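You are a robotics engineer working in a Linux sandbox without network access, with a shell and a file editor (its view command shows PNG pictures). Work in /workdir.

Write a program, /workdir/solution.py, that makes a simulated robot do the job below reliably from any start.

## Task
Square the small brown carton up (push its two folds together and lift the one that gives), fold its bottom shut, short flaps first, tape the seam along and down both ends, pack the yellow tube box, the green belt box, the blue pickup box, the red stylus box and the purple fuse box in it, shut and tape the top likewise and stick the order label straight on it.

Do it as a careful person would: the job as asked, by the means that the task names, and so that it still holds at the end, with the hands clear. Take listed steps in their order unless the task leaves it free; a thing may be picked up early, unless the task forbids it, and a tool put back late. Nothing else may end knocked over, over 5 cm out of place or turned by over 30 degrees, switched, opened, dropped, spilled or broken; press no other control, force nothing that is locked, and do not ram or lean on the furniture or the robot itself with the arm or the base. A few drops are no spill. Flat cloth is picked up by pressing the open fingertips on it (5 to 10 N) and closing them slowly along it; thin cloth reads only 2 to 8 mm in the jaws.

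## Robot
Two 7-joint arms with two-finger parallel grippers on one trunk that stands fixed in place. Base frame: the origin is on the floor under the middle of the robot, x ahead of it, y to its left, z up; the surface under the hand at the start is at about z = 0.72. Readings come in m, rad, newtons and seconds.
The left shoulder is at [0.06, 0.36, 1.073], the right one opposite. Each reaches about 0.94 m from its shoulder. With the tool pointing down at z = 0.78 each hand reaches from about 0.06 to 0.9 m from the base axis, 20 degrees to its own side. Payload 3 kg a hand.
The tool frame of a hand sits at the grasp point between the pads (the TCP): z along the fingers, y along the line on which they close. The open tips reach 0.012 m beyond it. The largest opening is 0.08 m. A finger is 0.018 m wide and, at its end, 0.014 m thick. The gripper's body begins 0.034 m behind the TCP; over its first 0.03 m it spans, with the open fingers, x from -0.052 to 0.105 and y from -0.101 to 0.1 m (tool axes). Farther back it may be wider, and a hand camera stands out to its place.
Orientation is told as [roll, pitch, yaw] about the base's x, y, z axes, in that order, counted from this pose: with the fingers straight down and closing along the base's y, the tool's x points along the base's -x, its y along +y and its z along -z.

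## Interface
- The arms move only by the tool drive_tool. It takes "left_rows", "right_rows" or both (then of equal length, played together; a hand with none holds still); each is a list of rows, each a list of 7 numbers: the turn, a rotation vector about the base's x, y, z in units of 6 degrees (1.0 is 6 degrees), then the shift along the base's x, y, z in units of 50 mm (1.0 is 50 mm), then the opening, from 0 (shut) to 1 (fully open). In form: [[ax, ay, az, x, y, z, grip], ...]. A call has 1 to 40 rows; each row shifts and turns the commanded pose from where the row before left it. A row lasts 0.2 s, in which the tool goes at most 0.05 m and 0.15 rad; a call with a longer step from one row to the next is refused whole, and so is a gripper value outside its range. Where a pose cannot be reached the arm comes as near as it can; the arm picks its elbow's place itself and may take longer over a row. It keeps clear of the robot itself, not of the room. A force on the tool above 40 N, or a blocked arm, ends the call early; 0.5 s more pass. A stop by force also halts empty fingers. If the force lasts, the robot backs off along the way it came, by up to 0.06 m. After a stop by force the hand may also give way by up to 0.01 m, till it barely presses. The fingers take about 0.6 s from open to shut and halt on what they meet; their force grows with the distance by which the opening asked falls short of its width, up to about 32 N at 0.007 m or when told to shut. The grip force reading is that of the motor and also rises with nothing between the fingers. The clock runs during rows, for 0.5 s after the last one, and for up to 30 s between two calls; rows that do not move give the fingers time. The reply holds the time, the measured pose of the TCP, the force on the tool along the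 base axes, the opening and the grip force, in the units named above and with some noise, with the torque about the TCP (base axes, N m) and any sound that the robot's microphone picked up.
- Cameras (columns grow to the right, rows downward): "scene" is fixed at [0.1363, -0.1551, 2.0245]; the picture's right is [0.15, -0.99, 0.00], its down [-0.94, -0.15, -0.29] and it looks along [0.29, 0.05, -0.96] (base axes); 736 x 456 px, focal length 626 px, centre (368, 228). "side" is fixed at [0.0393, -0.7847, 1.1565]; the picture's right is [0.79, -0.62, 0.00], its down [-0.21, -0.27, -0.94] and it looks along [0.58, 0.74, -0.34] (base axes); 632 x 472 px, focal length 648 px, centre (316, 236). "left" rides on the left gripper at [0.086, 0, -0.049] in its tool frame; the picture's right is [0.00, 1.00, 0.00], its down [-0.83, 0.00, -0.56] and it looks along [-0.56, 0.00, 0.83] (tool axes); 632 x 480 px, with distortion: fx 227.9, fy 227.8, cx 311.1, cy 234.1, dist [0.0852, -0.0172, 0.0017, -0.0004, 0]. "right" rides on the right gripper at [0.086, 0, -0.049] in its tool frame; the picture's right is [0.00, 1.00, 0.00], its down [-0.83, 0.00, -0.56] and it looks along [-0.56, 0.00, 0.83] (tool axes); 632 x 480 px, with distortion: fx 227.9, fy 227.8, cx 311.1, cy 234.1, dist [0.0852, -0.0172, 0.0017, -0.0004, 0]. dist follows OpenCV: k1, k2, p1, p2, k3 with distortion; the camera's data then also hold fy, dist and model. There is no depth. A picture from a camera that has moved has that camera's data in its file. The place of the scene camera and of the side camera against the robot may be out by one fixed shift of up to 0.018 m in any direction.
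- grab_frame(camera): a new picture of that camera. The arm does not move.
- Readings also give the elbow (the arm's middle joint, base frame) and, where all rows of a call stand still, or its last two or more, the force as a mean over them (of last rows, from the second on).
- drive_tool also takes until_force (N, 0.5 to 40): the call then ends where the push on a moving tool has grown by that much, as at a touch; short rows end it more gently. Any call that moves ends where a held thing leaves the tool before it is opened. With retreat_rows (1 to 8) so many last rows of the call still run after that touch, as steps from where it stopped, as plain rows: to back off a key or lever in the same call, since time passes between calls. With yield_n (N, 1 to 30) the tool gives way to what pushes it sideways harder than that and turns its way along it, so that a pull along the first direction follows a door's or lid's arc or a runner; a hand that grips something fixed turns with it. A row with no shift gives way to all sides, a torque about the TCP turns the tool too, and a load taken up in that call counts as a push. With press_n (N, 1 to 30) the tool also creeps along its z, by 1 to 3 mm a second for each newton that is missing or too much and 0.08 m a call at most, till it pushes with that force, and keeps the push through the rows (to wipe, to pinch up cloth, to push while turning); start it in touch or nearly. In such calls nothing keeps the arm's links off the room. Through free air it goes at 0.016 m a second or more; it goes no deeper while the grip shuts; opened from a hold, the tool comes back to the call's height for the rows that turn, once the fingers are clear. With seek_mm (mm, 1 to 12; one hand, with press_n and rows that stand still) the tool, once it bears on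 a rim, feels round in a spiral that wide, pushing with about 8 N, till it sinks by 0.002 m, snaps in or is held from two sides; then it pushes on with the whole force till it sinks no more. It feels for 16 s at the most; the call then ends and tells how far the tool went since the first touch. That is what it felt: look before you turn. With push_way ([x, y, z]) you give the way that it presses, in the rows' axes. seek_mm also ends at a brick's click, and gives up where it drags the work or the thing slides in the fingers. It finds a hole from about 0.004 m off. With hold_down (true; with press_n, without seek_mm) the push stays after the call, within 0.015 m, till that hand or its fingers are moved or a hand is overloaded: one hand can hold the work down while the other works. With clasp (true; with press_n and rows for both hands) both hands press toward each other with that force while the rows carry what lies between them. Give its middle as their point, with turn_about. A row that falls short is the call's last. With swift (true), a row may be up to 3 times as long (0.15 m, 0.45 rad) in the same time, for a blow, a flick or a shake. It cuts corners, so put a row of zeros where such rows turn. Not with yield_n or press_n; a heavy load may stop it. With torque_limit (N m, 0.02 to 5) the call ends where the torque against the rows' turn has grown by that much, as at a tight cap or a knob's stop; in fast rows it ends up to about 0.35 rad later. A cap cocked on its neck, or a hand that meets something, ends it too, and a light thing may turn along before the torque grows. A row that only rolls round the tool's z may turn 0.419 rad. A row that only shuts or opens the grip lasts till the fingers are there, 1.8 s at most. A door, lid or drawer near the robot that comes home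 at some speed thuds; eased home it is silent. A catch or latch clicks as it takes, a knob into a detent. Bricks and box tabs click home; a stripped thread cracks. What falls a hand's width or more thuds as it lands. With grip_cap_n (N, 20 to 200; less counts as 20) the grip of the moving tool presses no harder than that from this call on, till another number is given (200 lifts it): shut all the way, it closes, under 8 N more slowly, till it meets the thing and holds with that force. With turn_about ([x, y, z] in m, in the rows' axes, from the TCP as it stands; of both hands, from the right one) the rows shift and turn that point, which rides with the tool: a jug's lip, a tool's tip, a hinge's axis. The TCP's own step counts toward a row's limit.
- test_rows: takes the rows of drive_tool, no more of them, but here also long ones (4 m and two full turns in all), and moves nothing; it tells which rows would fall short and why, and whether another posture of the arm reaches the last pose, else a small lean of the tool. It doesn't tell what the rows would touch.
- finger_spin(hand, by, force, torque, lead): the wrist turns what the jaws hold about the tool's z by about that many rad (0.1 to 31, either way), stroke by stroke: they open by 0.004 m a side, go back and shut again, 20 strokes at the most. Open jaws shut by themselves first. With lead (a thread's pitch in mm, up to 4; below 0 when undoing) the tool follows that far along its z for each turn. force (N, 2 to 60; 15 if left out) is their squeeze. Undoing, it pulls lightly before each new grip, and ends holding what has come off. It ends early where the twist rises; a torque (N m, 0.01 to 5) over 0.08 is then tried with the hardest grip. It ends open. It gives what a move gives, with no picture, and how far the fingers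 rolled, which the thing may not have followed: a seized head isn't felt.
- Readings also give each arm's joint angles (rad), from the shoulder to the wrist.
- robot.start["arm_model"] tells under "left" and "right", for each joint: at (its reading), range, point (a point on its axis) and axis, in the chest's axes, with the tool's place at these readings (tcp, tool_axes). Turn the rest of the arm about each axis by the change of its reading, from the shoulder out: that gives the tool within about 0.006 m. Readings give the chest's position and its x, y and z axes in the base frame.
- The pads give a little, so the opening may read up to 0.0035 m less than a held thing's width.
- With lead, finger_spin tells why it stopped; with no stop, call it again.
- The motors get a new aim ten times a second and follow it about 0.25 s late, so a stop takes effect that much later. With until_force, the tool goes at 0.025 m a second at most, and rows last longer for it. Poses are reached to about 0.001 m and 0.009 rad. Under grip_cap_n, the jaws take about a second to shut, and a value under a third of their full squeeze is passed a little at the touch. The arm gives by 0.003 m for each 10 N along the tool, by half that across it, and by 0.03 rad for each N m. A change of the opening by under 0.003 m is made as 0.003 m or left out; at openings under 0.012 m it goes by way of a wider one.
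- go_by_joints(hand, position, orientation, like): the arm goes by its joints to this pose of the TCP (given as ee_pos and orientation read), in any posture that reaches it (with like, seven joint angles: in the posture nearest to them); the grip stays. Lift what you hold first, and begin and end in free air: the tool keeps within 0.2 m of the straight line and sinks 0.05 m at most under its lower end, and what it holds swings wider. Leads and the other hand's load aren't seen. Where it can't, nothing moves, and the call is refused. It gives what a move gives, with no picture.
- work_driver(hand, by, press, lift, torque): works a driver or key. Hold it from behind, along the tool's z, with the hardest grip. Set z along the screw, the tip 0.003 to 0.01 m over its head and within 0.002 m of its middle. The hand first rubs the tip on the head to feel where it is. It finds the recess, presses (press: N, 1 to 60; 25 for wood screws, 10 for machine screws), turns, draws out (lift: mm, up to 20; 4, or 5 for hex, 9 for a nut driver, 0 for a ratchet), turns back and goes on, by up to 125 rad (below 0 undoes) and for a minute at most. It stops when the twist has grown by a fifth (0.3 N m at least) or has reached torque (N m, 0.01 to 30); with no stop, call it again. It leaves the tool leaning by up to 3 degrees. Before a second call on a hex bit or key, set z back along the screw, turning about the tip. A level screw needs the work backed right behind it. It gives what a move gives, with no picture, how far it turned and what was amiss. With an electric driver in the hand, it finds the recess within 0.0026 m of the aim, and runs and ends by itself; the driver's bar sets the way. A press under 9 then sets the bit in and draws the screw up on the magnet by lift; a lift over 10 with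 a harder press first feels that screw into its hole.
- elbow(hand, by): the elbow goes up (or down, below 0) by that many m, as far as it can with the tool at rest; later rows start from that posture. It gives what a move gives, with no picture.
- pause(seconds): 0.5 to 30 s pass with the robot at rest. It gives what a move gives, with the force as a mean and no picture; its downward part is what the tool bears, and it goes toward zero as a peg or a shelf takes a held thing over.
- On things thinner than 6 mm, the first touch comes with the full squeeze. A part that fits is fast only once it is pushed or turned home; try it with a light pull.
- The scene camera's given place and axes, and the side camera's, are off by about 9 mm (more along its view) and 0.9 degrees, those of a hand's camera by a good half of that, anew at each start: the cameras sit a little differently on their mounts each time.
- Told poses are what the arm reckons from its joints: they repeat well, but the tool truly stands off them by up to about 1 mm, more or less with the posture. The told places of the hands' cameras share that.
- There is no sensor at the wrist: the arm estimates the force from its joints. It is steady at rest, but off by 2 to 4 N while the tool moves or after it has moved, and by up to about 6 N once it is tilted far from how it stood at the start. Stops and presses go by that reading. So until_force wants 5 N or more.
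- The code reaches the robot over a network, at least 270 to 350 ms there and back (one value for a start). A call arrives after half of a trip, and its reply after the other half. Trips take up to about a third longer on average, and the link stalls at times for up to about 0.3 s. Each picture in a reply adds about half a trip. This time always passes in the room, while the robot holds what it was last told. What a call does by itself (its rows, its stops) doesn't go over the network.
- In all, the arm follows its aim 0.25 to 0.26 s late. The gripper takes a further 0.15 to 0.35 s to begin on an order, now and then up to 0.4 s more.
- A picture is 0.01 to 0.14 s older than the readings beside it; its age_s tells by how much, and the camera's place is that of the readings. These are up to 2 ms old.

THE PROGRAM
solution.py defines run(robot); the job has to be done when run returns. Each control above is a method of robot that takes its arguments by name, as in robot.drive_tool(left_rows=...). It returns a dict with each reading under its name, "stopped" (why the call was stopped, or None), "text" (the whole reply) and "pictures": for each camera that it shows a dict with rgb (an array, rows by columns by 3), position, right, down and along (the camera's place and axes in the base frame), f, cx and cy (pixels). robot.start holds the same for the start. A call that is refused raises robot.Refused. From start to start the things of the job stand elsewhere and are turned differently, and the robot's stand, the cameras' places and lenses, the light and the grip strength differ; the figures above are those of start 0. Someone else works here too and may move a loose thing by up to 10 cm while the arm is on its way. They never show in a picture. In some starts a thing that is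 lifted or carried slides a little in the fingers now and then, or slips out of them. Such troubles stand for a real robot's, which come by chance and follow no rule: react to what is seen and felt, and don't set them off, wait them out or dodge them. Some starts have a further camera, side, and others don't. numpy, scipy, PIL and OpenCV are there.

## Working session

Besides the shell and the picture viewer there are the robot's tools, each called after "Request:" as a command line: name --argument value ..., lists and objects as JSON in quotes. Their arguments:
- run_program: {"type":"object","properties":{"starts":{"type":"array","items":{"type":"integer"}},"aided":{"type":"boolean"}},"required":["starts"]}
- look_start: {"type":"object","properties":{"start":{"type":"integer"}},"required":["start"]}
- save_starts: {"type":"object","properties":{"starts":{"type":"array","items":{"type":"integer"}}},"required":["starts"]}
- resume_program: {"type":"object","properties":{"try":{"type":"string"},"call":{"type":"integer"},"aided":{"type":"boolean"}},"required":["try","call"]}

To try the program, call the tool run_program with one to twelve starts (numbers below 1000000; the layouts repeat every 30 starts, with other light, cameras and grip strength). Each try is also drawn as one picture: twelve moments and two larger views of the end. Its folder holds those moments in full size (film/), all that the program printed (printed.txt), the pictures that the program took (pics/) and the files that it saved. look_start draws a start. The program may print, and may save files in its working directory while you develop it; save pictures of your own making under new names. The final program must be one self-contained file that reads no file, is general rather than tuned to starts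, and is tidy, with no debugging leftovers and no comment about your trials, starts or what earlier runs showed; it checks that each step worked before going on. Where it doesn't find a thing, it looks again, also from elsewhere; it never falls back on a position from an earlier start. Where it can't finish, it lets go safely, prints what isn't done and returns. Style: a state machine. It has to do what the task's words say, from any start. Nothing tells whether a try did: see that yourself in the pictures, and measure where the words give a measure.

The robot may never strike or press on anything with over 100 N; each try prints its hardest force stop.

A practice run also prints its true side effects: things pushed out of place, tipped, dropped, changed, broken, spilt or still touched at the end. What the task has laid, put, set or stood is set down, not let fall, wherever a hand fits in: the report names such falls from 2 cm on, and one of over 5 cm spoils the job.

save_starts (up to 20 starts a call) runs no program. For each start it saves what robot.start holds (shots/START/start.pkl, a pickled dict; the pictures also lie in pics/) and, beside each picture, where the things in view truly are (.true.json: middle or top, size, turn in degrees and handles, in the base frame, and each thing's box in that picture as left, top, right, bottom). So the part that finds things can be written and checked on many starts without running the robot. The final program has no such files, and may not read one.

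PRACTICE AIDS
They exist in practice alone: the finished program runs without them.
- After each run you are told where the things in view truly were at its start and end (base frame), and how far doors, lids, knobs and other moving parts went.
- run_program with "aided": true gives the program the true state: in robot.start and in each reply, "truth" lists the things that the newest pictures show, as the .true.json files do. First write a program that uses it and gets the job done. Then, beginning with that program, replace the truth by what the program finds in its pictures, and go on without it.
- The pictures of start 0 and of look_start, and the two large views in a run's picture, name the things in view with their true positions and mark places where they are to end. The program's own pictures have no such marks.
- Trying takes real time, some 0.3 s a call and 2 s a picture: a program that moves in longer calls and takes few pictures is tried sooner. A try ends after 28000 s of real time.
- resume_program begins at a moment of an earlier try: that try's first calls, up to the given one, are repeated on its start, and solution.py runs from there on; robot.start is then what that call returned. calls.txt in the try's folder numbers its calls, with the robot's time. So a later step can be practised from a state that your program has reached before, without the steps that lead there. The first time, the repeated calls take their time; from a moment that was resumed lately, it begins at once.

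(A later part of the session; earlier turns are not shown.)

```bash
cd /workdir && cat src/60_job.py | sed -n '331,700p'
```

```text
        pose = gun_pose(self.carton, 0, 0, 0.05, 90, FAST) - self.carton.left * 0.22
        return pose.at_height(max(1.0, pose.p[2]))

    def return_gun(self):
        """Lay the gun back in its place, if the right hand has it."""
        arms, slide, self.gun_slide = self.arms, self.gun_slide, None
        if slide is None or arms.width("right") < 0.01:
            return
        home = self.gun_home - self.gun_home.R[:, 0] * slide[0]
        now, beside = arms.aim["right"].but(opening=None), self.gun_beside()
        steep, *lowering = [pose + Z * 0.001 for pose in gun_lifting(home)[::-1]]
        down = (home + Z * 0.001).but(speed=GENTLE, wait=0.2)
        path = [steep.at_height(1.0).but(speed=FAST) + X * 0.02, steep + Z * 0.012,
                steep.but(speed=GENTLE)]
        if (now.p - beside.p) @ self.carton.left > 0.05:
            path = [now.at_height(beside.p[2] + 0.03).but(speed=SLOW), beside] + path
        arms.move(right=path + lowering + [down, down.but(opening=0.044), home + Z * 0.2])
        arms.unwind("right", Pose(home.p + vec(-0.04, 0.04, 0.28), downward(-X)))

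    def stow_gun(self):
        """Make sure that the gun lies in its place."""
        grasp, home = self.search_gun(), self.gun_home
        if np.linalg.norm(grasp.p - home.p) < 0.02 and np.linalg.norm(rotvec(grasp.R @ home.R.T)) < 0.2:
            self.done.add(STOW_GUN)
        else:
            self.take_gun(grasp)
            self.return_gun()
        return self.next_step()

    def tape(self):
        """Run the gun up the far end, along the seam and down the near end, and cut the tape."""
        arms, carton = self.arms, self.carton

        def at(*place, **how):
            return gun_pose(carton, self.gun_slide, *place, **how)

        if arms.aim["left"].p[2] > carton.rim + 0.04:
            arms.move([seam_pin(carton, 90, 0.1), seam_pin(carton, 90, 0.015),
                       seam_pin(carton, 90, -0.007, speed=GENTLE)])
        for leeway in (0.003, 0.003, 0.01):
            self.take_gun(self.search_gun())
            arms.move(right=[at(-0.135, 0.04, 97, speed=FAST, wait=0.2)])
            slide = self.eyes.find_gun_slide()
            if slide is not None:
                self.gun_slide = slide
                if slide[0] < leeway and abs(slide[2]) < 2 * leeway:
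                    break
            self.return_gun()
        else:
            raise Trouble("the gun keeps sliding in the hand")
        for press in (0.014, 0.02, 0.03):       # the roller has to press hard to lay tape
            wall = press - END_WALL
            arms.move(right=[at(-0.127, -0.03, 97, speed=0.12), at(-0.122, -0.064, 97, speed=SLOW),
                             at(wall, -0.064, 97, speed=GENTLE, wait=0.4), at(wall, -0.015, 97)])
            if "rip" in arms.heard:
                break
            arms.move(right=[at(-0.127, -0.015, 97)])
        else:
            raise Trouble("the tape did not catch")
        arms.move(right=[at(wall, -0.008, 97), at(-0.105, 0.016, 97), at(-0.088, 0.016, 88),
                         at(-0.085, 0.008, 87, speed=GENTLE), at(-0.05, 0.008, 86)])
        pin = arms.aim["left"].but(opening=OPEN)
        arms.move([pin + Z * 0.05, pin + Z * 0.07 + carton.left * 0.14,
                   side_pin(carton, 0.05) + carton.left * 0.04, None,
                   side_pin(carton, 0.01, speed=SLOW), side_pin(carton, -0.006, speed=GENTLE)],
                  [None, None, None, at(0.04, 0.008, 85, speed=SLOW)])
        wall, slope = END_WALL - 0.009, SLOPE
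        arms.move(right=[at(0.097, 0.008, 82), at(0.112, 0.009, 72), at(0.124, 0.006, 52, speed=SLOW),
                         at(0.122, -0.003, slope, speed=SLOW, wait=0.2)])
        arms.move(right=[at(wall, -0.004, slope, speed=GENTLE), at(wall, -0.05, slope, speed=0.03)])
        arms.move(right=[at(0.114, -0.058, 44), at(0.119, -0.064, 55, wait=0.2)])
        for near in (0.116, 0.113, 0.11):       # till the blade meets the wall
            if "snap" not in arms.heard:
                arms.move(right=[at(near, -0.064, 55, speed=GENTLE, wait=0.2)])
        self.strips[carton.posture] += 1
        arms.move(right=[at(0.16, -0.045, 55, speed=0.15), at(0.16, 0.1, 80, speed=0.15)])
        arms.move([side_pin(carton, 0.06) + carton.left * 0.03], [None, self.gun_beside()])
        arms.travel(lookout(carton, 1, 0.2))
        self.return_gun()
        return "inspect_tape"

    def inspect_tape(self):
        """Look at the seam and at both ends."""
        carton = self.carton
        poses = []
        for side in (1, -1):
            way = unit(carton.left * 0.6 - carton.near) * side
            poses.append(Pose(carton.point(0, 0, 0.14) + way * 0.15, downward(way), OPEN))
        self.arms.travel(*poses)
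        views = self.see_carton(*HANDS)
        self.arms.travel(lookout(carton, 1), lookout(carton, -1))
        if min(self.carton.flaps[2:]) > FOLDED:
            if self.eyes.taped(views, self.carton):
                self.done.add(TAPE_TOP if carton.posture == "upright" else TAPE_BOTTOM)
            elif self.strips[carton.posture] < 2:
                print("The tape is not complete; laying another strip.")
                return "tape"
            self.inspected.add(carton.posture)
        return self.next_step()

    # Boxes

    def obstacles(self, but, carton=None):
        others = [box for name, box in self.boxes.items() if box and name != but]
        return furniture(self.board) + (carton or self.carton).panels() + others

    def in_the_way(self, box):
        """Whether a box lies where the carton or the hands around it have to go."""
        edge = max(0.235, self.workplace("upright").y - self.board.p[1] + 0.15)
        return ((box.corners() - self.board.p) @ self.board.R[:, 1]).min() < edge

    def search_box(self, name):
        """Look over the board, from one place after another, till a box is found."""
        for x, y in ((-0.06, 0.28), (0.05, 0.4), (-0.16, 0.4), (0.0, 0.1), (-0.12, -0.05)):
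            self.arms.travel(Pose(self.board.point(x, y, 0.3), downward(-X), OPEN))
            box = self.eyes.find_box(self.eyes.look("left"), name, self.board)
            if box:
                self.boxes[name] = box
                return box
        raise Trouble(f"the {name} is not in sight")

    def hover(self, name, grips):
        """Go above a box with the best of some grips that the arm can take, and look at it again.

        Returns that grip, or None if there is none.
        """
        for _ in range(3):
            box = self.boxes[name] or self.search_box(name)
            for grip in ranked(grips(box), box, self.obstacles(name))[:12]:
                pose = grip.pose(box)
                above = pose.back(0.09)
                path = [above.at_height(max(above.p[2], 0.95)), above]
                if self.arms.reaches("left", path + [pose]):
                    break
            else:
                return None
            self.arms.move(path)
            self.arms.settle("left")
            seen = self.eyes.find_box(self.eyes.look("left"), name, self.board, box)
            self.boxes[name] = seen
            if (seen and np.abs(seen.corners() - box.corners()).max() < 0.012
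                    and clearance(grip.pose(seen), self.obstacles(name)) > 0):
                return grip
            self.arms.move(path[:1])
        raise Trouble(f"the {name} is not where it was seen")

    def pick(self, name, grip):
        """Take the box under the left hand and lift it."""
        arms, box = self.arms, self.boxes[name]
        pose = grip.pose(box)
        arms.move([pose.back(0.03)])
        self.boxes[name] = None
        if arms.move([pose.but(speed=GENTLE)], until_force=8):
            raise Trouble(f"the fingers met something at the {name}")
        arms.move([pose.but(opening=SHUT, wait=0.4)], grip_cap_n=20)
        if abs(arms.width("left") - grip.width(box)) > 0.006:
            raise Trouble(f"the {name} is not between the fingers")
        arms.move([Pose(pose.p + Z * 0.03, pose.R, speed=SLOW), Pose(pose.p, pose.R).at_height(0.93)])

    def put(self, pose):
        """Set the box in the left hand down, and rise from it."""
        arms = self.arms
        arms.move([(pose + Z * 0.02).but(speed=0.15)])
        arms.move([pose.but(speed=GENTLE)], until_force=7)
        free = arms.aim["left"].but(opening=arms.width("left") + 0.01)
        arms.move([free.but(wait=0.2), free.back(0.03).but(speed=SLOW),
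                   free.back(0.03).at_height(0.96)], grip_cap_n=200)

    def parking(self, name, box, grip):
        """Free places beside the work for a held box, as it would lie there, the best first."""
        later = replace(self.workplace("upright"), flaps=(0, 0, -80, -80))
        obstacles = self.obstacles(name) + later.panels()
        level = replace(grip, roll=0.0, yaw=0.0)
        places = []
        for x, y, yaw in itertools.product((-0.1, -0.04, 0.02, 0.08), (0.31, 0.46), (0, -90, 180)):
            z = box.size[2] / 2 + (0 if y < BOARD_SIZE[1] / 2 else TABLE_TOP - BOARD_TOP)
            spot = Block(self.board.point(x, y, z), rot(Z, yaw - 90 * grip.quarter_turns + 180),
                         box.size)
            gap = min(block.distance(spot.p) for block in obstacles[2:]) - max(box.size) / 2
            if gap < 0.025 or self.in_the_way(spot):
                continue
            cost = effort(level.pose(spot), obstacles)
            if cost is not None and ranked(packing_grips(spot, ITEMS[name]) or [level], spot, obstacles):
                places.append((cost + np.linalg.norm(spot.p - box.p), spot))
        return [(spot, level.pose(spot)) for _, spot in sorted(places, key=FIRST)]

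    def shift_box(self, name):
        """Move a box to a place where it is out of the way and easy to take."""
        grip = self.hover(name, moving_grips)
        if grip is None:
            raise Trouble(f"there is no way to take the {name}")
        places = self.parking(name, self.boxes[name], grip)
        if not places:
            raise Trouble(f"there is no free place for the {name}")
        self.pick(name, grip)
        spot, pose = places[0]
        pose = (pose + Z * 0.001).but(opening=None)
        self.arms.move([pose.at_height(0.93)])
        self.put(pose)
        self.boxes[name] = spot

    def clear(self):
        """Move the boxes out of the space that the work needs."""
        self.arms.move(right=[lookout(self.carton, -1, 0.3).but(R=downward(-X))])
        for name in ITEMS:
            if self.in_the_way(self.boxes[name] or self.search_box(name)):
                self.shift_box(name)
        return "assess"

    def pack(self):
        """Put the next box in its place in the carton."""
        arms = self.arms
        name = next(name for name in ITEMS if name not in self.packed)
        item = ITEMS[name]
        if np.linalg.norm(arms.aim["right"].p - lookout(self.carton, -1, 0.25).p) > 0.03:
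            arms.move(right=[lookout(self.carton, -1, 0.25)])
        if self.boxes[name] is None and self.lies_inside(name):     # it slipped into the carton
            return self.count_packed(name)
        grip = self.hover(name, lambda box: packing_grips(box, item))
        if grip is None:
            self.shift_box(name)
            return "pack"

        def place(carton):
            reach = packing_reach(item)
            z = BOARD_TOP + 2 * CARD + item.base + item.size[2] + 0.001 - grip.depth + FINGER_TIP
            pose = Pose(carton.point(item.left, reach), downward(carton.near * -np.sign(reach)))
            return pose.at_height(max(z, carton.rim - 0.031))

        self.pick(name, grip)
        arms.move([place(self.carton).at_height(0.94)])
        arms.settle("left")
        self.see_carton(*HANDS, flaps_known=True)
        self.put(place(self.carton))
        arms.settle("left")
        if not (self.eyes.shows_inside(self.eyes.look("left"), self.carton, name)
                or self.lies_inside(name)):
            raise Trouble(f"the {name} is not in the carton")
        return self.count_packed(name)

    def lies_inside(self, name):
        """Look into the carton for a box, from the near end and from the side."""
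        for way in (self.carton.near, self.carton.left):
            self.arms.travel(Pose(self.carton.point(0, 0, 0.16) - way * 0.05, downward(way), OPEN))
            if self.eyes.shows_inside(self.eyes.look("left"), self.carton, name):
                return True
        return False

    def count_packed(self, name):
        self.packed.append(name)
        if len(self.packed) < len(ITEMS):
            return "pack"
        self.done.add(PACK)
        return "assess"

    # Label

    def label(self):
        """Lay the label beside the seam with the right hand and press it on with the left."""
        arms, carton = self.arms, self.carton
        left, near = carton.left, carton.near
        for x, z, camera_side in ((-0.02, 0.24, -Y), (0.03, 0.2, -X)):
            arms.travel(right=Pose(self.board.point(x, -0.208, z), downward(camera_side), OPEN))
            label = self.eyes.find_label(self.eyes.look("right"), self.board)
            if label:
                break
        else:
            raise Trouble("the label is not in sight")
        R = label.R @ rot(Y, 50) @ frame(X, -Y)
        grasp = tip(label.point(-0.033, 0, 0.001), R, 0.032)
        shut = grasp.but(opening=SHUT, speed=0.02)
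        arms.move(right=[grasp.back(0.06) + Z * 0.05, grasp.back(0.03).but(speed=SLOW),
                         grasp.but(speed=0.05, wait=0.2)])
        arms.move(right=[shut.but(wait=0.4), shut + vec(0.002, 0, 0.004),
                         (shut + vec(0.005, 0, 0.01)).but(wait=0.4)])
        middle, (s, c) = carton.point(0.036, 0, 0.002), sincos(50)
        R = frame(-near * c - Z * s, -left)

        def laying(angle, up=0.0, **how):
            sine, cosine = sincos(angle)
            return tip(middle - near * 0.045 + 0.06 * (near * cosine + Z * sine)
                       + 0.019 * (near * c + Z * s) + Z * up, R, **how)

        way = unit(left - near)
        pin = tip(middle - near * 0.028, downward(way, 35), SHUT, x=FINGER_EDGE)
        arms.move([None, None, pin + way * 0.12 + Z * 0.12, pin + way * 0.07 + Z * 0.07],
                  [(shut + vec(0.01, 0, 0.035)).but(speed=0.06),
                   (shut + vec(-0.05, 0, 0.12)).but(speed=0.15), laying(55, 0.05), laying(55, 0.008)])
        laid = laying(2, speed=0.06, wait=0.2)
        arms.move([None] * 5 + [(pin + way * 0.005 + Z * 0.012).but(speed=SLOW),
                                (pin - Z * 0.004).but(speed=GENTLE, wait=0.2)],
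                  [laying(angle, speed=0.06) for angle in (55, 40, 25, 12)] + [laid])
        free = laid.but(opening=0.01, speed=0.02, wait=0.4)
        arms.move(right=[free] + [free + near * d + Z * 0.002 for d in (0.006, 0.012, 0.025)]
                  + [(free + near * 0.04 + Z * 0.02).but(speed=0.06, wait=0),
                     (free + near * 0.04 + Z * 0.15 - left * 0.2).but(speed=FAST, wait=0)])
        path = [pin + Z * 0.025]
        for along in (0.0, 0.03):
            press = tip(middle + near * along, downward(left), SHUT)
            path += [press + Z * 0.02, (press + Z * 0.008).but(speed=SLOW),
                     (press - Z * 0.003).but(speed=0.012, wait=0.4),
                     (press + Z * 0.02).but(speed=SLOW)]
        arms.move(path + [path[-1] + Z * 0.08])
        return "inspect_label"

    def inspect_label(self):
        self.arms.travel(lookout(self.carton, 1), lookout(self.carton, -1))
        views = self.see_carton(*HANDS)
        if not self.eyes.labelled(views, self.carton):
            raise Trouble("the label is not straight on the carton")
        self.done.add(STICK_LABEL)
        return "finished"


def run(robot):
    Job(robot).run("survey")
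```

```bash
cd /workdir && cat src/20_things.py src/50_paths.py
```

```text
# -------------------------------------------------------------------------------------- things

LENGTH, WIDTH, HEIGHT = 0.2, 0.135, 0.086   # of the carton, between its creases
CARD, FLAP = 0.0035, 0.068
LONG_HINGE, SHORT_HINGE = 0.069, 0.102      # the flaps' hinges, from the carton's middle
SHORT_DROP = 0.004                          # the short flaps hinge lower than the long ones
FOLDED = 70                                 # a flap that is seen beyond this angle is shut

# How the carton's own axes (across the seam, along it, toward the end in work) lie at yaw 0.
POSTURES = {"lying": rot(Y, -90), "inverted": np.eye(3), "on end": rot(X, -90),
            "upright": np.eye(3)}


@dataclass
class Carton:
    """The carton as last seen. Flat, it is a lying carton with a skew of nearly 90 degrees.

    The flaps are those of the end in work, in the order near, far, left, right: 0 is straight
    up, 90 shut and -90 spread outward.
    """
    posture: str
    x: float
    y: float
    yaw: float
    skew: float = 0.0
    flaps: tuple = (0.0, 0.0, 0.0, 0.0)

    @property
    def R(self):
        return rot(Z, self.yaw) @ POSTURES[self.posture]

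    @property
    def middle(self):
        above_board = {"lying": CARD + WIDTH / 2 * sincos(self.skew)[1],
                       "inverted": FLAP + HEIGHT / 2 + 0.0005,
                       "on end": LENGTH / 2 + CARD + 0.0005,
                       "upright": HEIGHT / 2 + 0.002}[self.posture]
        return vec(self.x, self.y, BOARD_TOP + above_board)

    @property
    def left(self):
        return azimuth(self.yaw + (90 if self.posture == "lying" else 0))

    @property
    def near(self):
        return np.cross(Z, self.left)

    @property
    def rim(self):
        """Height of the long flaps' hinges while the carton stands."""
        return self.middle[2] + HEIGHT / 2

    def point(self, left=0.0, near=0.0, up=0.0):
        """A point counted from the middle of the rim."""
        return vec(self.x, self.y, self.rim + up) + self.left * left + self.near * near

    def panels(self):
        """Walls and flaps, as blocks."""
        s, c = sincos(self.skew)
        slant, middle, R = vec(c, -s, 0), self.middle, self.R
        below = 0.0 if self.posture in ("lying", "inverted") else 90.0
        blocks = []
        for k, angle in enumerate(self.flaps):
            side = 1 - 2 * (k % 2)
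            if k < 2:
                crease, outward = Y * LENGTH / 2, np.cross(Z, slant)
                span, half_height = WIDTH, HEIGHT / 2 - SHORT_DROP
            else:
                crease, outward, span, half_height = slant * WIDTH / 2, X, LENGTH, HEIGHT / 2
            outward = outward * side
            wall, along = crease * side + outward * CARD / 2, np.cross(Z, outward)
            blocks.append(Block(middle + R @ wall, R @ frame(Z, along),
                                vec(span + CARD, CARD, 2 * half_height)))
            for end, bend in ((1, angle), (-1, below)):
                s, c = sincos(bend)
                way = Z * end * c - outward * s
                centre = wall + Z * end * half_height + way * FLAP / 2
                blocks.append(Block(middle + R @ centre, R @ frame(way, along),
                                    vec(span - CARD, CARD, FLAP)))
        return blocks


@dataclass
class Item:
    """A box to pack and its place in the carton."""
    colour: tuple       # its hue, how far off that may be, and the least saturation
    size: tuple         # along the seam, across it and upward when packed
    near: float         # its middle, along the seam
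    left: float         # and across it
    base: float = 0.0   # height of the box that it lies on


RED = (7, 16, 0.45)
ITEMS = {
    "yellow tube box": Item((83, 11, 0.6), (0.085, 0.034, 0.034), -0.050, 0.008),
    "green belt box": Item((141, 16, 0.44), (0.075, 0.045, 0.022), -0.050, 0.008, base=0.034),
    "blue pickup box": Item((232, 30, 0.22), (0.048, 0.048, 0.034), 0.057, 0.004),
    "red stylus box": Item(RED, (0.030, 0.036, 0.026), 0.012, -0.012),
    "purple fuse box": Item((302, 24, 0.22), (0.055, 0.030, 0.022), 0.057, 0.004, base=0.034),
}
GUN_HEIGHT = 0.044      # of the grasp point on the tape gun's handle, where the gun lies
HUB = vec(-0.065, -0.026, 0.01)             # in the gun's own axes, from the grasp point
ROLL_CORE = vec(0.0637, -0.027, -0.0095)    # in the tool's axes while the right hand holds the gun
ROLLER = vec(0.17, 0.0345, 0.015)           # the middle of its axle, likewise
LABEL_SIZE = vec(0.09, 0.06, 0.0004)
BOARD_SIZE = vec(0.33, 0.78, BOARD_TOP - TABLE_TOP)


def gun_parts(gun):
    """The red hub and handle of the tape gun, given its frame at the grasp point."""
    return [Disc(gun.point(*HUB), gun.R, vec(0.0714, 0.0714, 0)),
            gun.part((0.063, 0.0005, -0.014), (0.122, 0.021, 0.024))]


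def furniture(board):
    """The fixed things that a hand has to keep off, given the frame of the board's top."""
    return [Block(board.point(0, 0, -0.005), board.R, BOARD_SIZE),
            Block(board.point(0.2, 0, -0.03), board.R, vec(0.84, 1.3, 0.04)),            # table
            Block(board.point(0.101, -0.208, 0.0375), board.R, vec(0.118, 0.12, 0.075)),  # feeder
            Block(board.point(0.275, 0, 0.121), board.R @ rot(Y, 35), vec(0.012, 0.42, 0.32))]


# --------------------------------------------------------------------------------------- paths

def lookout(carton, side, distance=0.15):
    """The pose from which the hand on one side (1 left, -1 right) sees the whole carton."""
    point = carton.point(side * distance)
    point[2] = max(0.98, 2 * carton.middle[2] - BOARD_TOP + (0.135 if carton.posture == "inverted"
                                                             else 0.2))
    return Pose(point, downward(carton.left * side, 20 + (distance - 0.15) * 60), OPEN)


def carried(pose, start, end, R=np.eye(3), **how):
    """The pose of a hand that has taken a point of what it holds elsewhere and turned it by R."""
    return Pose(end + R @ (pose.p - start), R @ pose.R, **how)


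def squaring_paths(carton):
    """Both hands push the folds together, the right one lifts its fold and bends it past square.

    Card springs back, so the fold is held well beyond the square for a while.
    """
    Q, begin = rot(Z, carton.yaw), max(2.0, 90 - carton.skew)
    fold = vec(carton.x, carton.y, BOARD_TOP) - Q @ Y * (LENGTH + WIDTH * sincos(begin)[1]) / 2

    def squeeze(angle):
        return np.interp(angle, [5, 10, 20, 40, 70], [0.0105, 0.007, 0.004, 0.002, 0.001])

    def pusher(angle, push):
        lean, z = np.clip(angle - 16, 0, 42), np.interp(angle, [20, 50], [0.0025, 0.0035])
        s, c = sincos(lean)
        heel = min(2 * FINGER_EDGE, (0.0065 - z) / max(s, 1e-6)) * c
        y = LENGTH + WIDTH * sincos(angle)[1] + heel - push
        return tip(fold + Q @ vec(0, y, z), Q @ downward(-Y, -lean), SHUT, x=-FINGER_EDGE)

    def pad(y, z, roll):
        R = Q @ rot(X, roll) @ downward(-X)
        return tip(fold + Q @ vec(-0.015, y, CARD + z), R, OPEN, y=-OPEN / 2)

    def lifter(angle, push):
        y = push - np.interp(angle, [2, 70], [0, 0.002])
        return pad(y, WIDTH * sincos(angle)[0] - 0.0017, 12)

    def bender(angle, up):
        s, c = sincos(angle)
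        return pad(WIDTH * (sincos(max(73, begin + 3))[1] - c), WIDTH * s + up, 3)

    left, right = ([pose + Z * 0.1, pose + Z * 0.012, pose.but(speed=0.02)]
                   for pose in (pusher(begin, -0.005), lifter(begin, -0.005)))
    for angle in [begin] + [a for a in (5, 8, 12, 16, 20, 25, 30, 40, 50, 60, 70) if a > begin]:
        speed = GENTLE if angle == begin else 0.03
        left.append(pusher(angle, squeeze(angle)).but(speed=speed, wait=0.4 * (angle == begin)))
        right.append(lifter(angle, squeeze(angle)).but(speed=speed))
    last, first = left[-1].but(wait=0, speed=FAST), max(76, begin + 6)
    left += [last + Q @ vec(0, y, z) for y, z in ((0.005, 0), (0.014, 0.01), (0.03, 0.04),
                                                  (0.06, 0.09), (0.08, 0.16))]
    right += [bender(first, -0.005).but(speed=0.015, wait=0.4),
              bender(first + 4, -0.0055).but(speed=GENTLE), bender(92, -0.006).but(speed=0.06)]
    right += [bender(angle, up).but(speed=SLOW)
              for angle, up in ((102, -0.005), (112, -0.004), (124, -0.003))]
    right += [bender(133, -0.002).but(speed=GENTLE, wait=4.0)]
    right += [bender(angle, up).but(speed=SLOW) for angle, up in (
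        (125, 0.002), (110, 0.004), (100, 0.008), (90, 0.02), (85, 0.05))]
    return left, right


def short_flap_path(carton, side, end, peak, hold):
    """Fingertips drag a short flap (end 1 near, -1 far) inward by its edge and on past level."""
    along = azimuth(carton.yaw - carton.skew) * side
    inward = -end * side * np.cross(Z, along)
    hinge = carton.point(0, end * SHORT_HINGE, -SHORT_DROP) + along * 0.03
    begin = carton.flaps[(1 - end) // 2]

    def at(reach, up, **how):
        return tip(hinge + inward * reach + Z * up, downward(along, -12), SHUT, **how)

    def arc(angle, **how):
        s, c = sincos(angle)
        if angle > 90:
            return at(0.048 * s + 0.014, 0.048 * c + 0.002, **how)
        press = np.interp(angle, [40, 70], [0.003, 0])
        return at(FLAP * s - 0.006, FLAP * c + 0.002 - press, **how)

    path = [arc(begin) + Z * 0.04, arc(begin) + Z * 0.011, arc(begin, speed=GENTLE)]
    path += [arc(angle, speed=0.09) for angle in range(-15, 106, 15) if begin + 5 < angle < peak]
    return path + [arc(peak, speed=0.09, wait=hold), arc(100, speed=SLOW), arc(90, speed=SLOW),
                   at(0.058, 0.03, speed=0.15), at(0.058, 0.105)]


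def long_flap_push(carton, side, angle, near, radius=0.056, gap=0.0, speed=SLOW):
    """The pose in which a hand leans on the outside of a long flap that stands at this angle."""
    outward, (s, c) = carton.left * side, sincos(angle)
    lean = np.interp(angle, [0, 45], [35, 42])
    way, normal, R = Z * c - outward * s, outward * c + Z * s, downward(outward, lean)
    hinge = carton.point(side * LONG_HINGE, near)
    if angle < -lean:       # the flap's edge rests on the side of the fingers
        if side < 0:        # turned, so that the low camera keeps off the label feeder
            R = rot(Z, np.interp(angle, [-70, -36], [min(0, 82 - carton.yaw), 0])) @ R
        point = hinge + way * FLAP + normal * 0.002 + outward * gap + R[:, 2] * (FLAP - radius)
        leading = -0.014 * np.sign(round(R[:, 1] @ outward, 3))
        return tip(point, R, SHUT, x=-FINGER_EDGE, y=leading, speed=speed)
    edge = -FINGER_EDGE if angle < 90 - lean else FINGER_EDGE
    return tip(hinge + way * radius + normal * (0.002 + gap), R, 0.028, x=edge, speed=speed)


def sweeping_path(carton, side, end, near):
    """A hand comes in behind a long flap and sweeps it up to an angle; near(angle) tells where."""
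    begin = max(-100, carton.flaps[2 + (1 - side) // 2] - 22)
    start = long_flap_push(carton, side, begin, near(begin), gap=0.012 if begin < -50 else 0.004)
    angles = [a for a in (-100, -85, -70, -55, -36, -20, 0, 20, 40) if begin <= a < end] + [end]
    return ([(start + carton.left * side * 0.03 + Z * 0.1).but(speed=FAST),
             (start + carton.left * side * 0.015 + Z * 0.04).but(speed=0.15), start.but(speed=0.08)]
            + [long_flap_push(carton, side, angle, near(angle)) for angle in angles])


def long_flap_drag(carton, side, angle, down=0.0, speed=0.07):
    """Fingertips on the edge of a long flap: dragging it so does not topple an empty carton."""
    s, c = sincos(angle)
    inward = -carton.left * side
    down += np.interp(angle, [0, 20, 45, 70], [0.0055, 0.005, 0.003, 0])
    hinge = carton.point(side * LONG_HINGE, 0.075 if side > 0 else -0.045, -down)
    if side > 0:
        point = hinge + inward * 0.069 * s + Z * (0.069 * c + 0.002 * s)
        return tip(point, downward(carton.near, 10), SHUT, x=FINGER_EDGE, speed=speed)
    R = downward(-inward, np.interp(angle, [0, 45], [22, 42]))
    if angle < 48:
        return tip(hinge + 0.069 * (inward * s + Z * c), R, SHUT, x=-0.002, speed=speed)
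    point = hinge + 0.058 * (inward * s + Z * c) + 0.002 * (Z * s - inward * c)
    return tip(point, R, SHUT, x=FINGER_EDGE, speed=speed)


def dragging_path(carton, side, end):
    """A hand comes down on the edge of a long flap and drags it inward to an angle."""
    begin = min(45, carton.flaps[2 + (1 - side) // 2])
    start = long_flap_drag(carton, side, begin, speed=GENTLE)
    return ([(start + carton.left * side * 0.03 + Z * 0.06).but(speed=FAST),
             (start + Z * 0.03).but(speed=0.15), (start + Z * 0.014).but(speed=0.08),
             start.but(wait=0.2)]
            + [long_flap_drag(carton, side, angle) for angle in (8, 15, 30, 45, 60, 75, 90)
               if begin < angle <= end])


def seam_pin(carton, angle, up=0.0, **how):
    """The left hand with one finger on the left long flap; at 90 degrees it pins both flaps."""
    s, c = sincos(angle)
    opening = np.interp(angle, [0, 60], [OPEN, 0.048])
    point = carton.point(LONG_HINGE - 0.045 * s + 0.002 * c - opening / 2, 0.078,
                         0.045 * c + 0.002 * s + up)
    return tip(point, downward(carton.near, 10), opening, x=FINGER_EDGE, **how)


def side_pin(carton, up, **how):
    """The left hand on the shut carton, clear of the gun's way."""
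    return tip(carton.point(0.052, 0, 0.002 + up), downward(carton.left, 45), OPEN, x=FINGER_EDGE,
               **how)


def spreading_path(carton, side):
    """A hand reaches into the carton and bends a long flap far outward, so that it stays level."""
    outward = carton.left * side

    def at(angle, gap=0.0, up=0.0, **how):
        s, c = sincos(angle)
        lean = np.interp(angle, [10, 70], [25, 10])
        radius = np.interp(angle, [0, 45], [0.053, 0.045])
        point = (carton.point(side * LONG_HINGE, 0.02, up) + radius * (outward * s + Z * c)
                 + (0.002 + gap) * (Z * s - outward * c))
        edge = FINGER_EDGE if angle < 90 + lean else -FINGER_EDGE
        return tip(point, downward(outward, lean), SHUT, x=edge, **how)

    begin = min(0, -carton.flaps[2 + (1 - side) // 2])
    return ([at(0, -0.06, 0.1), at(begin, 0.016, 0.05), at(begin, 0.016, speed=SLOW)]
            + [at(angle, speed=0.09) for angle in (begin, 15, 30, 45, 60, 80, 99, 101, 120, 135)]
            + [at(147, speed=0.09, wait=4.0), at(120, speed=0.15), at(101, speed=0.15),
               at(99, 0.01, speed=0.15), at(99, 0.04, speed=0.15), at(99, 0.04, 0.1)])


END_WALL = LENGTH / 2 + CARD + 0.012    # where the roller's axle is when it touches an end


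def gun_lifting(grasp):
    """The hand raises the gun's handle while the board bears its head, till it hangs steeply.

    Lifted level, the gun would swivel between the pads.
    """
    path = []
    for angle in (4, 10, 18, 27, 35):
        s, c = sincos(angle)
        path.append(Pose(grasp.p + Z * (0.178 * s + 0.044 * (c - 1)), grasp.R @ rot(Y, -angle),
                         speed=SLOW))
    return path


def gun_pose(carton, slide, near, up, slope, speed=0.05, wait=0.0):
    """The right hand with the gun's roller at a place over the seam and its handle at a slope."""
    s, c = sincos(slope)
    R = frame(carton.left, -(carton.near * c + Z * s))
    R = rot(Z, -carton.skew * np.interp(up, [-0.01, 0.005], [1, 0])) @ R   # flat on the end walls
    return Pose(carton.point(0, near, up + 0.002) - R @ (ROLLER + slide), R, None, speed, wait)
```

```bash
cd /workdir && export OMP_NUM_THREADS=1 && cat dev/v_tape0.py | head -40; timeout 500 python dev/v_tape0.py 066; ls runs/066_start1 runs/066_start1/film | head -60; cat runs/066_start1/printed.txt | tail -30
```

```text
exec(open('/workdir/dev/vis.py').read())
def unrolled(c,lefts):
    s=np.arange(-0.16,0.1601,0.001); n=np.clip(s,-0.1035,0.1035); up=np.where(np.abs(s)>0.1035,0.1035-np.abs(s),0)+0.002
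    along=azimuth(c.yaw-c.skew)
    return c.point()+n[:,None,None]*c.near+up[:,None,None]*Z+lefts[:,None]*along, s
ims=[]
for d in runs(*sys.argv[1:]):
    try: G=groups(d)
    except Exception: continue
    e,board=eyes_of(d)
    for gs in G:
        if gs[0]['state']!='inspect_tape': continue
        V=look(e,gs); c=e.find_carton(V,unflat(gs[0]["carton"]),board); c.flaps=(90,)*4; P,s=unrolled(c,np.arange(-0.06,0.0601,0.001)); cols=[]
        for v,g in zip(V,gs):
            px=v.project(P).astype(np.float32); im=cv2.remap(cv2.imread(g['path']),px,None,cv2.INTER_LINEAR); ch=(sample(v.yellow,px)+sample(v.warm,px)); ch=np.clip((ch-np.median(ch[100:220,:25]))*250+80,0,255).astype(np.uint8)
            cols.append(np.hstack([np.clip(im*1.4,0,255).astype(np.uint8)]))
        o=np.where((s<0)[:,None,None],cols[0],cols[1]).copy(); cv2.putText(o,d.split('/')[-1].replace('start','')+':'+gs[0]['path'][-12:-9],(2,160),0,0.45,(0,255,0)); ims.append(o)
print(len(ims)); mont(ims,'/workdir/v/a.png',12,1.2)
3
runs/066_start1:
calls.txt
film
film.png
grabs.pkl
joints.txt
log.txt
pics
printed.txt
solution.py
states.pkl

runs/066_start1/film:
00_0s.png
01_30s.png
02_56s.png
03_83s.png
04_105s.png
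05_135s.png
06_154s.png
07_187s.png
08_226s.png
09_266s.png
10_318s.png
11_371s.png
In 'tape': the tape did not catch
The tape is not complete; laying another strip.
```

```bash
cd /workdir && cat src/30_eyes.py
```

```text
# ---------------------------------------------------------------------------------------- eyes

MOUNT_SPREAD = [0.004, 0.004, 0.008, 0.007, 0.007, 0.007]


def hand_blocks(pose, opening):
    """The parts of a hand, a little too large."""
    hand = Block(pose.p, pose.R)
    return ([hand.part((0, side * (opening / 2 + 0.015), -0.011), (0.022, 0.034, 0.05))
             for side in (1, -1)]
            + [hand.part((0, 0, -0.085), (0.056, 0.21, 0.104)),
               hand.part((0.093, 0, -0.06), (0.04, 0.04, 0.04)),
               hand.part((0, 0, -0.2), (0.1, 0.1, 0.14))])


def card_mask(view):
    return np.minimum(ramp(view.warm, 0.03, 0.21), ramp(view.yellow, 0.07, 0.3))


def table_mask(view):
    return ramp(view.yellow - view.warm, 0.12, 0.32) * (view.warm < 0)


def colour_mask(view, colour):
    hue, tolerance, least = colour
    off = np.abs(wrap(np.degrees(np.arctan2(view.yellow, view.warm)) - hue))
    mask = (ramp(np.hypot(view.warm, view.yellow), 0.72 * least, 1.28 * least)
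            * ramp(off, tolerance + 4, tolerance - 4))
    chroma = np.ptp(np.exp([view.light + view.warm, view.light, view.light - view.yellow]), axis=0)
    peak = cv2.dilate(chroma * mask, np.ones((5, 5)))
    return mask * ramp(chroma / (peak + 1), 0.4, 0.6)       # without the blur round bright patches


def level_frame(x, y, yaw, z=BOARD_TOP):
    return Block(vec(x, y, z), rot(Z, yaw))


def plan(views, masks, middle, half, z, pitch):
    """A map of masks on a level plane, rows along x: their sum and how many views show each cell."""
    xs, ys = (np.arange(-h, h + pitch / 2, pitch) for h in half)
    points = np.stack(np.broadcast_arrays(middle[0] + xs[:, None], middle[1] + ys, z), -1)
    shown = [view.shows(points) for view in views]
    total = sum(sample(mask, view.project(points)) * seen
                for view, mask, seen in zip(views, masks, shown))
    return points, total, sum(shown)


def dense_places(views, masks, middle, half, z, window, least):
    """The places on a level plane around which the masks are strong, the strongest first."""
    points, total, count = plan(views, masks, middle, half, z, 0.004)
    density = cv2.blur((total / np.maximum(count, 1)).astype(np.float32),
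                       tuple(round(side / 0.004) for side in window[::-1]))
    places = []
    while density.max() > least and len(places) < 4:
        places.append(points.reshape(-1, 3)[density.argmax()])
        density[np.linalg.norm(points - places[-1], axis=-1) < 0.08] = 0
    return places


def colour_cast(views, board):
    """The tint that the grey board has in one camera's views."""
    spots = np.array([board.point(x, y, 0) for x in np.linspace(-0.15, 0.15, 30)
                      for y in np.linspace(-0.37, 0.37, 70)])
    tints = np.hstack([[sample(channel, view.project(spots[view.shows(spots)]))
                        for channel in (view.warm, view.yellow)] for view in views]).T
    cast = np.zeros(2)
    for limit in (0.22, 0.12, 0.08):
        grey = np.linalg.norm(tints - cast, axis=1) < limit
        cast = np.median(tints[grey], axis=0) if grey.any() else cast
    return cast


def region(view, block):
    """A mask of the part of a picture that a block would fill."""
    outline = cv2.convexHull(np.clip(view.project(block.corners()), -999, 9999).astype(np.int32))
    return cv2.fillConvexPoly(np.zeros(view.light.shape, np.uint8), outline, 1)


def hull_of(mask, more=0.0):
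    """The filled hull of a mask's larger patches and of what adjoins them in another, or None."""
    count, patches = cv2.connectedComponents((np.maximum(mask, more) > 0.4).astype(np.uint8))
    weights = np.bincount(patches.ravel(), (mask > 0.8).ravel(), count)
    if weights.max() < 15:
        return None
    pixels = cv2.findNonZero((weights > 0.03 * weights.max())[patches].astype(np.uint8))
    hull = cv2.fillConvexPoly(np.zeros(mask.shape, np.uint8), cv2.convexHull(pixels), 1)
    return cv2.GaussianBlur(hull.astype(np.float32), (0, 0), 0.6)


def box_hulls(views, masks, space, glare):
    """The views that show a box within a space, each with its hull; glare counts if asked for."""
    hulls = []
    for view, mask in zip(views, masks):
        if view.shows(space.p[None])[0]:
            inside = region(view, space)
            bright = view.light > np.median(view.light[inside > 0]) + 0.3
            hull = hull_of(mask * inside, glare * inside * bright * (1 - card_mask(view)))
            if hull is not None:
                hulls.append((view, hull))
    return hulls


def coverage(view, mask, points):
    """How much more of a mask than of its background lies within the hull of some points."""
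    hull = cv2.convexHull(np.clip(view.project(points), -999, 9999).astype(np.float32) / 4)
    small = mask[::4, ::4]
    inside = cv2.fillConvexPoly(np.zeros(small.shape, np.uint8), hull.round().astype(np.int32), 1)
    return (small[inside > 0] - 0.5).sum()


def flap_evidence(views, masks, carton):
    """How well the pictures show the edges of the flaps in work, and card between those edges."""
    panels = carton.panels()
    flaps, walls = panels[1::3], panels[::3]
    grid = np.array(list(itertools.product(np.linspace(-0.42, 0.42, 10), [0], (-0.1, 0.15, 0.4))))
    faces = np.vstack([flap.p + (grid * flap.size) @ flap.R.T for flap in flaps])
    level = np.repeat(np.abs(carton.flaps) > FOLDED, len(grid))
    evidence = 0.0
    for view, mask in zip(views, masks):
        _, pixels, normals = contours(view, flaps, walls, free=False)
        spots = pixels[:, None] + normals[:, None] * np.arange(-3, 4)[:, None]
        profiles = np.array([sample(c, spots) for c in (view.light, view.warm, view.yellow)])
        jumps = np.abs(profiles[..., 2:] - profiles[..., :-2]).sum(axis=0).max(axis=-1)
        evidence += (ramp(jumps, 0.06, 0.25) * sample(mask, spots[:, 0]) - 0.6).sum()
        shown = view.shows(faces + unit(view.p - carton.middle) * 0.008, flaps + walls)
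        pixels = view.project(faces[shown])
        light = sample(view.light, pixels)
        dark = level[shown] * ramp(light.max(initial=0) - light, 0.9, 1.4)
        evidence += (sample(mask, pixels) - 1 - dark).sum()
    return evidence


def fit_carton(views, masks, guess, reaches):
    """The support for the carton that fits best near a guess, and that carton."""
    def carton(n):
        return Carton(guess.posture, *n[:4], tuple(n[4:]))

    def scene(n):
        panels = carton(n).panels()
        return [(view, mask, panels) for view, mask in zip(views, masks)]

    spread = [10] + [0.1] * 4 if guess.posture == "lying" else [1.5] + [4] * 4
    numbers, support = fit(scene, [guess.x, guess.y, guess.yaw, guess.skew, *guess.flaps],
                           [0.02, 0.02, 8] + spread, reaches)
    return support, carton(numbers)


def with_flaps_seen(views, masks, carton):
    """The carton with each flap at the angle that the pictures bear out best."""
    flaps = list(carton.flaps)
    for k in (2, 3, 0, 1):
        if k < 2 and min(flaps[2:]) > FOLDED:       # hidden under the long flaps
            flaps[k] = 90
            continue

        def evidence(angle):
            turned = replace(carton, flaps=(*flaps[:k], angle, *flaps[k + 1:]))
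            return flap_evidence(views, masks, turned) - min(10, abs(angle - flaps[k]) / 3)

        flaps[k] = max(range(-102 if k >= 2 else -30, 91, 4), key=evidence)
    return replace(carton, flaps=tuple(flaps))


def measure_carton(views, masks, guess, flaps_known=False):
    _, carton = fit_carton(views, masks, guess, (30, 20, 12, 8, 5, 3))
    if carton.posture in ("inverted", "upright") and not flaps_known:
        carton = with_flaps_seen(views, masks, carton)
    return fit_carton(views, masks, carton, (6, 4, 3, 2))


def carton_guesses(views, masks, expected, board):
    """For each way that the carton may lie, the place on the board where it covers most card."""
    kinds = [Carton("lying", 0, 0, 0, skew) for skew in (88, 60, 30, 0)]
    kinds += [expected if posture == expected.posture else Carton(posture, 0, 0, 100)
              for posture in ("inverted", "on end", "upright")]
    places = [board.point(x, y, 0) * vec(1, 1, 0)
              for x in np.arange(-0.15, 0.16, 0.03) for y in np.arange(-0.24, 0.31, 0.03)]
    for kind in kinds:
        guesses = []
        for yaw in kind.yaw + np.arange(-90, 90, 15):
            shape = replace(kind, x=0, y=0, yaw=yaw)
            points = np.vstack([panel.corners() for panel in shape.panels()])
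            guesses += [(sum(coverage(view, mask, points + place) for view, mask in zip(views, masks)),
                         replace(shape, x=place[0], y=place[1])) for place in places]
        yield max(guesses, key=FIRST)[1]


def fit_box(hulls, guess, floor, tilt):
    """The box that fits best near a guess, with its lowest corner on a floor, and its support."""
    def box(n):
        R = turn(n[2:]) @ guess.R
        height = (np.hypot(R[2], 0.02) - 0.02 * (1 - R[2] ** 2)) @ guess.size / 2
        return Block(vec(n[0], n[1], floor + height), R, guess.size)

    numbers, support = fit(lambda n: [(view, hull, [box(n)]) for view, hull in hulls],
                           [*guess.p[:2], 0, 0, 0], [0.02, 0.02, tilt, tilt, 0.6],
                           (16, 12, 8, 6, 4, 3, 2, 2))
    return support, box(numbers)


def measure_box(hulls, size, board):
    """The box that fills some hulls and lies on a given face, level or tilted, and its support."""
    view, hull = max(hulls, key=lambda pair: pair[1].sum())
    place = view.ground(np.argwhere(hull > 0.5).mean(axis=0)[::-1], BOARD_TOP + size[2] / 2)
    off_board = replace(furniture(board)[0], size=BOARD_SIZE + Z).distance(place)
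    floors = [BOARD_TOP] * int(off_board < 0.015) + [TABLE_TOP] * int(off_board > -0.015)
    support, level = max((fit_box(hulls, Block(place, rot(Z, yaw), size), floor, 1e-4)
                          for yaw in range(0, 180, 30) for floor in floors), key=FIRST)
    tilted_support, tilted = max(
        (fit_box(hulls, replace(level, R=rot(azimuth(angle), 16) @ level.R), floors[-1], 0.25)
         for angle in range(0, 360, 90)), key=FIRST)
    doubt = 0.03 if -0.015 < off_board < 0.06 else 0.25     # boxes tilt over the board's edge
    return max((support, level), (tilted_support - doubt, tilted), key=FIRST)


def fit_gun(views, guess, spread, reaches):
    """The gun that fits best near a guess, and its support; the spread is in its own axes."""
    def gun(n):
        return Block(guess.point(*n[:3]), guess.R @ turn(n[3:]))

    masks = [colour_mask(view, RED) for view in views]
    numbers, support = fit(lambda n: [(view, mask, gun_parts(gun(n)))
                                      for view, mask in zip(views, masks)],
                           np.zeros(6), spread, reaches)
    return support, gun(numbers)


def fit_label(views, guess):
    """The white label that lies near a guess, or None."""
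    hulls = []
    for view in views:
        inside = region(view, guess.part((0, 0, 0), (0.13, 0.1, 0.01))) > 0
        if inside.any():
            white = (ramp(view.light - np.percentile(view.light[inside], 90), -0.32, -0.12)
                     * ramp(np.hypot(view.warm, view.yellow), 0.3, 0.2))
            hulls += [(view, hull) for hull in [hull_of(white * inside)] if hull is not None]

    def label(n):
        return replace(guess, p=guess.p + vec(*n[:2], 0), R=rot(Z, n[2]) @ guess.R)

    if not hulls:
        return None
    numbers, support = fit(lambda n: [(view, hull, [label(n)]) for view, hull in hulls],
                           np.zeros(3), [0.02, 0.02, 15])
    Eyes.label_support = support
    return label(numbers) if support > 0.6 else None


def tape_contrast(view, carton, near, up):
    """How much the middle of the carton differs from both its sides at a place along the seam."""
    across = azimuth(carton.yaw - carton.skew)
    way = Z if up < 0 else carton.near
    points = np.array([[carton.point(0, near, up) + across * (left + side) + way * ahead
                        for side in np.linspace(-0.008, 0.008, 5)
                        for ahead in np.linspace(-0.006, 0.006, 5)] for left in (-0.043, 0, 0.043)])
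    if not view.shows(points + unit(view.p - points[1, 12]) * 0.01, carton.panels()).all():
        return 0.0
    shades = np.array([np.median(sample(channel, view.project(points)), axis=1)
                       for channel in (view.warm, view.yellow / 2, view.light / 4)])
    return np.linalg.norm(shades @ vec(-0.5, 1, -0.5))


class Eyes:
    """Finds things with the two hand cameras."""

    def __init__(self, arms):
        self.arms = arms
        self.mounts = {hand: np.zeros(6) for hand in HANDS}
        self.casts = {hand: np.zeros(2) for hand in HANDS}

    def look(self, *hands):
        screens = [block for hand in HANDS
                   for block in hand_blocks(self.arms.pose(hand), self.arms.width(hand))]
        views = []
        for hand in hands:
            picture = self.arms.robot.grab_frame(camera=hand)["pictures"][hand]
            smooth = cv2.GaussianBlur(np.asarray(picture["rgb"], np.float32), (0, 0), 0.7)
            red, green, blue = cv2.split(np.log(smooth + 4))
            lens = np.array([[picture["f"], 0, picture["cx"]],
                             [0, picture.get("fy", picture["f"]), picture["cy"]], [0, 0, 1]])
            axes = frame(vec(*picture["along"]), vec(*picture["right"]))
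            view = View(hand, vec(*picture["position"]), axes, lens,
                        vec(*picture.get("dist", [0] * 5)), green, red - green, green - blue, screens)
            views.append(view.corrected(self.mounts[hand], self.casts[hand]))
        return views

    def find_board(self, views):
        """Roughly: the board is a patch that is not green, with green table all round it."""
        masks = [ramp(-view.warm, 0.07, 0.13) * (view.yellow > 0.1) for view in views]
        points, total, count = plan(views, masks, (0.55, -0.1), (0.5, 0.8), BOARD_TOP, 0.005)
        green = np.where(count > 0, total / np.maximum(count, 1) - 0.5, 0).astype(np.float32)
        cells = np.stack(np.meshgrid(np.arange(-60, 61), np.arange(-95, 96), [0], indexing="ij"), -1)
        best, board = 0.25, None
        for yaw in range(-24, 25, 2):
            gap = Block(np.zeros(3), rot(Z, yaw), BOARD_SIZE + Z).distance(cells[:, :, 0] * 0.005)
            kernel = (np.sign(gap) * (np.abs(gap) < 0.02)).astype(np.float32)
            match = cv2.filter2D(green, -1, 2 * kernel / np.abs(kernel).sum(),
                                 borderType=cv2.BORDER_CONSTANT)
            if match.max() > best:
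                best = match.max()
                board = level_frame(*points.reshape(-1, 3)[match.argmax(), :2], yaw)
        return board

    def calibrate(self, views, board):
        """Find the cameras' errors, the board and the flat carton, so that all views agree.

        Returns the corrected views, the board and the carton.
        """
        casts = {hand: colour_cast([view for view in views if view.hand == hand], board)
                 for hand in HANDS}
        views = [view.corrected(cast=casts[view.hand]) for view in views]
        boards, cards = [1 - table_mask(view) for view in views], [card_mask(view) for view in views]
        places = dense_places(views, cards, board.p, (0.3, 0.4), BOARD_TOP + 0.007, (0.22, 0.335), 0.5)
        if not places:
            raise Trouble("the carton is not in sight")

        def remounted(n):
            return [view.corrected(n[:6] if view.hand == "left" else n[6:12]) for view in views]

        def scene(n):
            slab, panels = furniture(level_frame(*n[12:15]))[:1], Carton("lying", *n[15:], 88).panels()
            return ([(view, mask, slab) for view, mask in zip(remounted(n), boards)]
                    + [(view, mask, panels) for view, mask in zip(remounted(n), cards)])

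        yaw = bearing(board.R[:, 0])
        n, self.support = fit(scene, [0] * 12 + [*board.p[:2], yaw, *places[0][:2], yaw],
                         MOUNT_SPREAD * 2 + [0.02, 0.02, 3] * 2, (14, 10, 6, 4, 3, 2, 2))
        if self.support < 0.5:
            raise Trouble("the views do not agree on the board and the carton")
        for hand, mount in zip(HANDS, (n[:6], n[6:12])):
            self.mounts[hand] += mount
            self.casts[hand] += casts[hand]
        return remounted(n), level_frame(*n[12:15]), Carton("lying", *n[15:], 88)

    def find_carton(self, views, expected, board, flaps_known=False):
        masks = [card_mask(view) for view in views]
        fits = [measure_carton(views, masks, expected, flaps_known)]
        if fits[0][0] < 0.5:
            for guess in carton_guesses(views, masks, expected, board):
                support, carton = measure_carton(views, masks, guess)
                fits.append((support - 0.1 * (carton.posture != expected.posture), carton))
        self.fits = [round(float(f[0]), 2) for f in fits]
        self.support, carton = max(fits, key=FIRST)
        return carton if self.support > 0.4 else None

    def find_box(self, views, name, board, expected=None):
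        """A box, with its z axis upward and its other axes as near as can be to the expected."""
        item = ITEMS[name]
        masks = [colour_mask(view, item.colour) for view in views]
        places = dense_places(views, masks, board.point(0.03, 0.19, 0), (0.27, 0.4),
                              BOARD_TOP + 0.015, (0.044, 0.044), 0.04)
        side = 1.6 * max(item.size) + 0.03
        best, box = 0.35, None
        for place, face, glare in itertools.product(places, range(3), (False, True)):
            doubt = 0.12 * (face > 0) + 0.05 * glare        # boxes mostly lie on their usual face
            hulls = best + doubt < 0.85 and box_hulls(
                views, masks, Block(place, np.eye(3), vec(side, side, 0.05)), glare)
            if hulls:
                support, found = measure_box(hulls, np.roll(item.size, face), board)
                self.fits.append(round(float(support), 2))
                if support - doubt > best:
                    best, box = support - doubt, found
        self.support = best
        if box is None or expected is None:
            return box
        turns = [Block(box.p, box.R @ rot(Z, 90 * k), box.size[[k % 2, 1 - k % 2, 2]]) for k in range(4)]
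        return min(turns, key=lambda other: np.abs(other.corners() - expected.corners()).sum())

    def find_gun(self, views, board):
        """The frame of the tape gun, if it lies with its hub upward."""
        masks = [colour_mask(view, RED) for view in views]
        top = BOARD_TOP + GUN_HEIGHT + HUB[2]
        fits = []
        for hub in dense_places(views, masks, board.point(0, -0.2, 0), (0.25, 0.4), top,
                                (0.052, 0.052), 0.6):
            def redness(gun):
                points = np.array([gun.point(x, 0, -0.005) for x in np.linspace(0, 0.12, 12)])
                return sum(sample(mask, view.project(points)).sum() for view, mask in zip(views, masks))

            guess = max((Block(hub - rot(Z, yaw) @ HUB, rot(Z, yaw)) for yaw in range(0, 360, 3)),
                        key=redness)
            reaches = (16, 10, 6, 4, 3, 2, 2)
            fits.append(fit_gun(views, guess, [0.01, 0.01, 1e-4, 1e-4, 1e-4, 0.1], reaches))
            support, gun = fit_gun(views, guess, [0.01, 0.01, 0.01, 0.15, 0.15, 0.1], reaches)
            fits.append((support - 0.15, gun))
        self.support, gun = max(fits, key=FIRST, default=(0, None))
        return gun if self.support > 0.65 else None

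    def find_gun_slide(self):
        """How far the gun has slid in the right hand, told by the inner edge of its roll."""
        hand = self.arms.pose("right")
        view = replace(self.look("right")[0], screens=[])

        def scene(slide):
            core = Disc(hand.p + hand.R @ (ROLL_CORE + slide), hand.R, vec(0.0762, 0.0762, 0))
            return [(view, -view.light, [core])]

        slide, self.support = fit(scene, np.zeros(3), [0.01, 0.002, 0.004], (60, 40, 24, 16, 10, 6, 4, 3))
        return slide * vec(1, 0, 1) if self.support > 0.5 else None

    def find_label(self, views, board):
        return fit_label(views, board.part((0.063, -0.208, 0.075), LABEL_SIZE))

    def shows_inside(self, views, carton, name):
        """Whether a box's colour shows within the carton."""
        bottom = Block(carton.point(0, 0, -0.05), rot(Z, carton.yaw), vec(0.11, 0.19, 0.05))
        self.count = [cv2.erode(colour_mask(view, ITEMS[name].colour) * region(view, bottom),
                                np.ones((3, 3))).sum() for view in views]
        return max(self.count) > 10

    def taped(self, views, carton):
        """Whether tape shows all along the seam and down both ends."""
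        wall = LENGTH / 2 + CARD
        places = [(-wall, -0.022), *((near, 0.002) for near in (-0.075, -0.025, 0.025, 0.075)),
                  (wall, -0.022)]
        self.contrast = [max(tape_contrast(view, carton, *place) for view in views) for place in places]
        return min(self.contrast) > 0.055

    def labelled(self, views, carton):
        """Whether the label lies on the carton's top, in line with its edges."""
        R = rot(Z, carton.yaw - 90)
        label = fit_label(views, Block(carton.point(0.036, 0, 0.003), R, LABEL_SIZE))
        self.label = label
        return label is not None and abs(wrap(bearing(label.R[:, 0]) - carton.yaw, 90)) < 8
```

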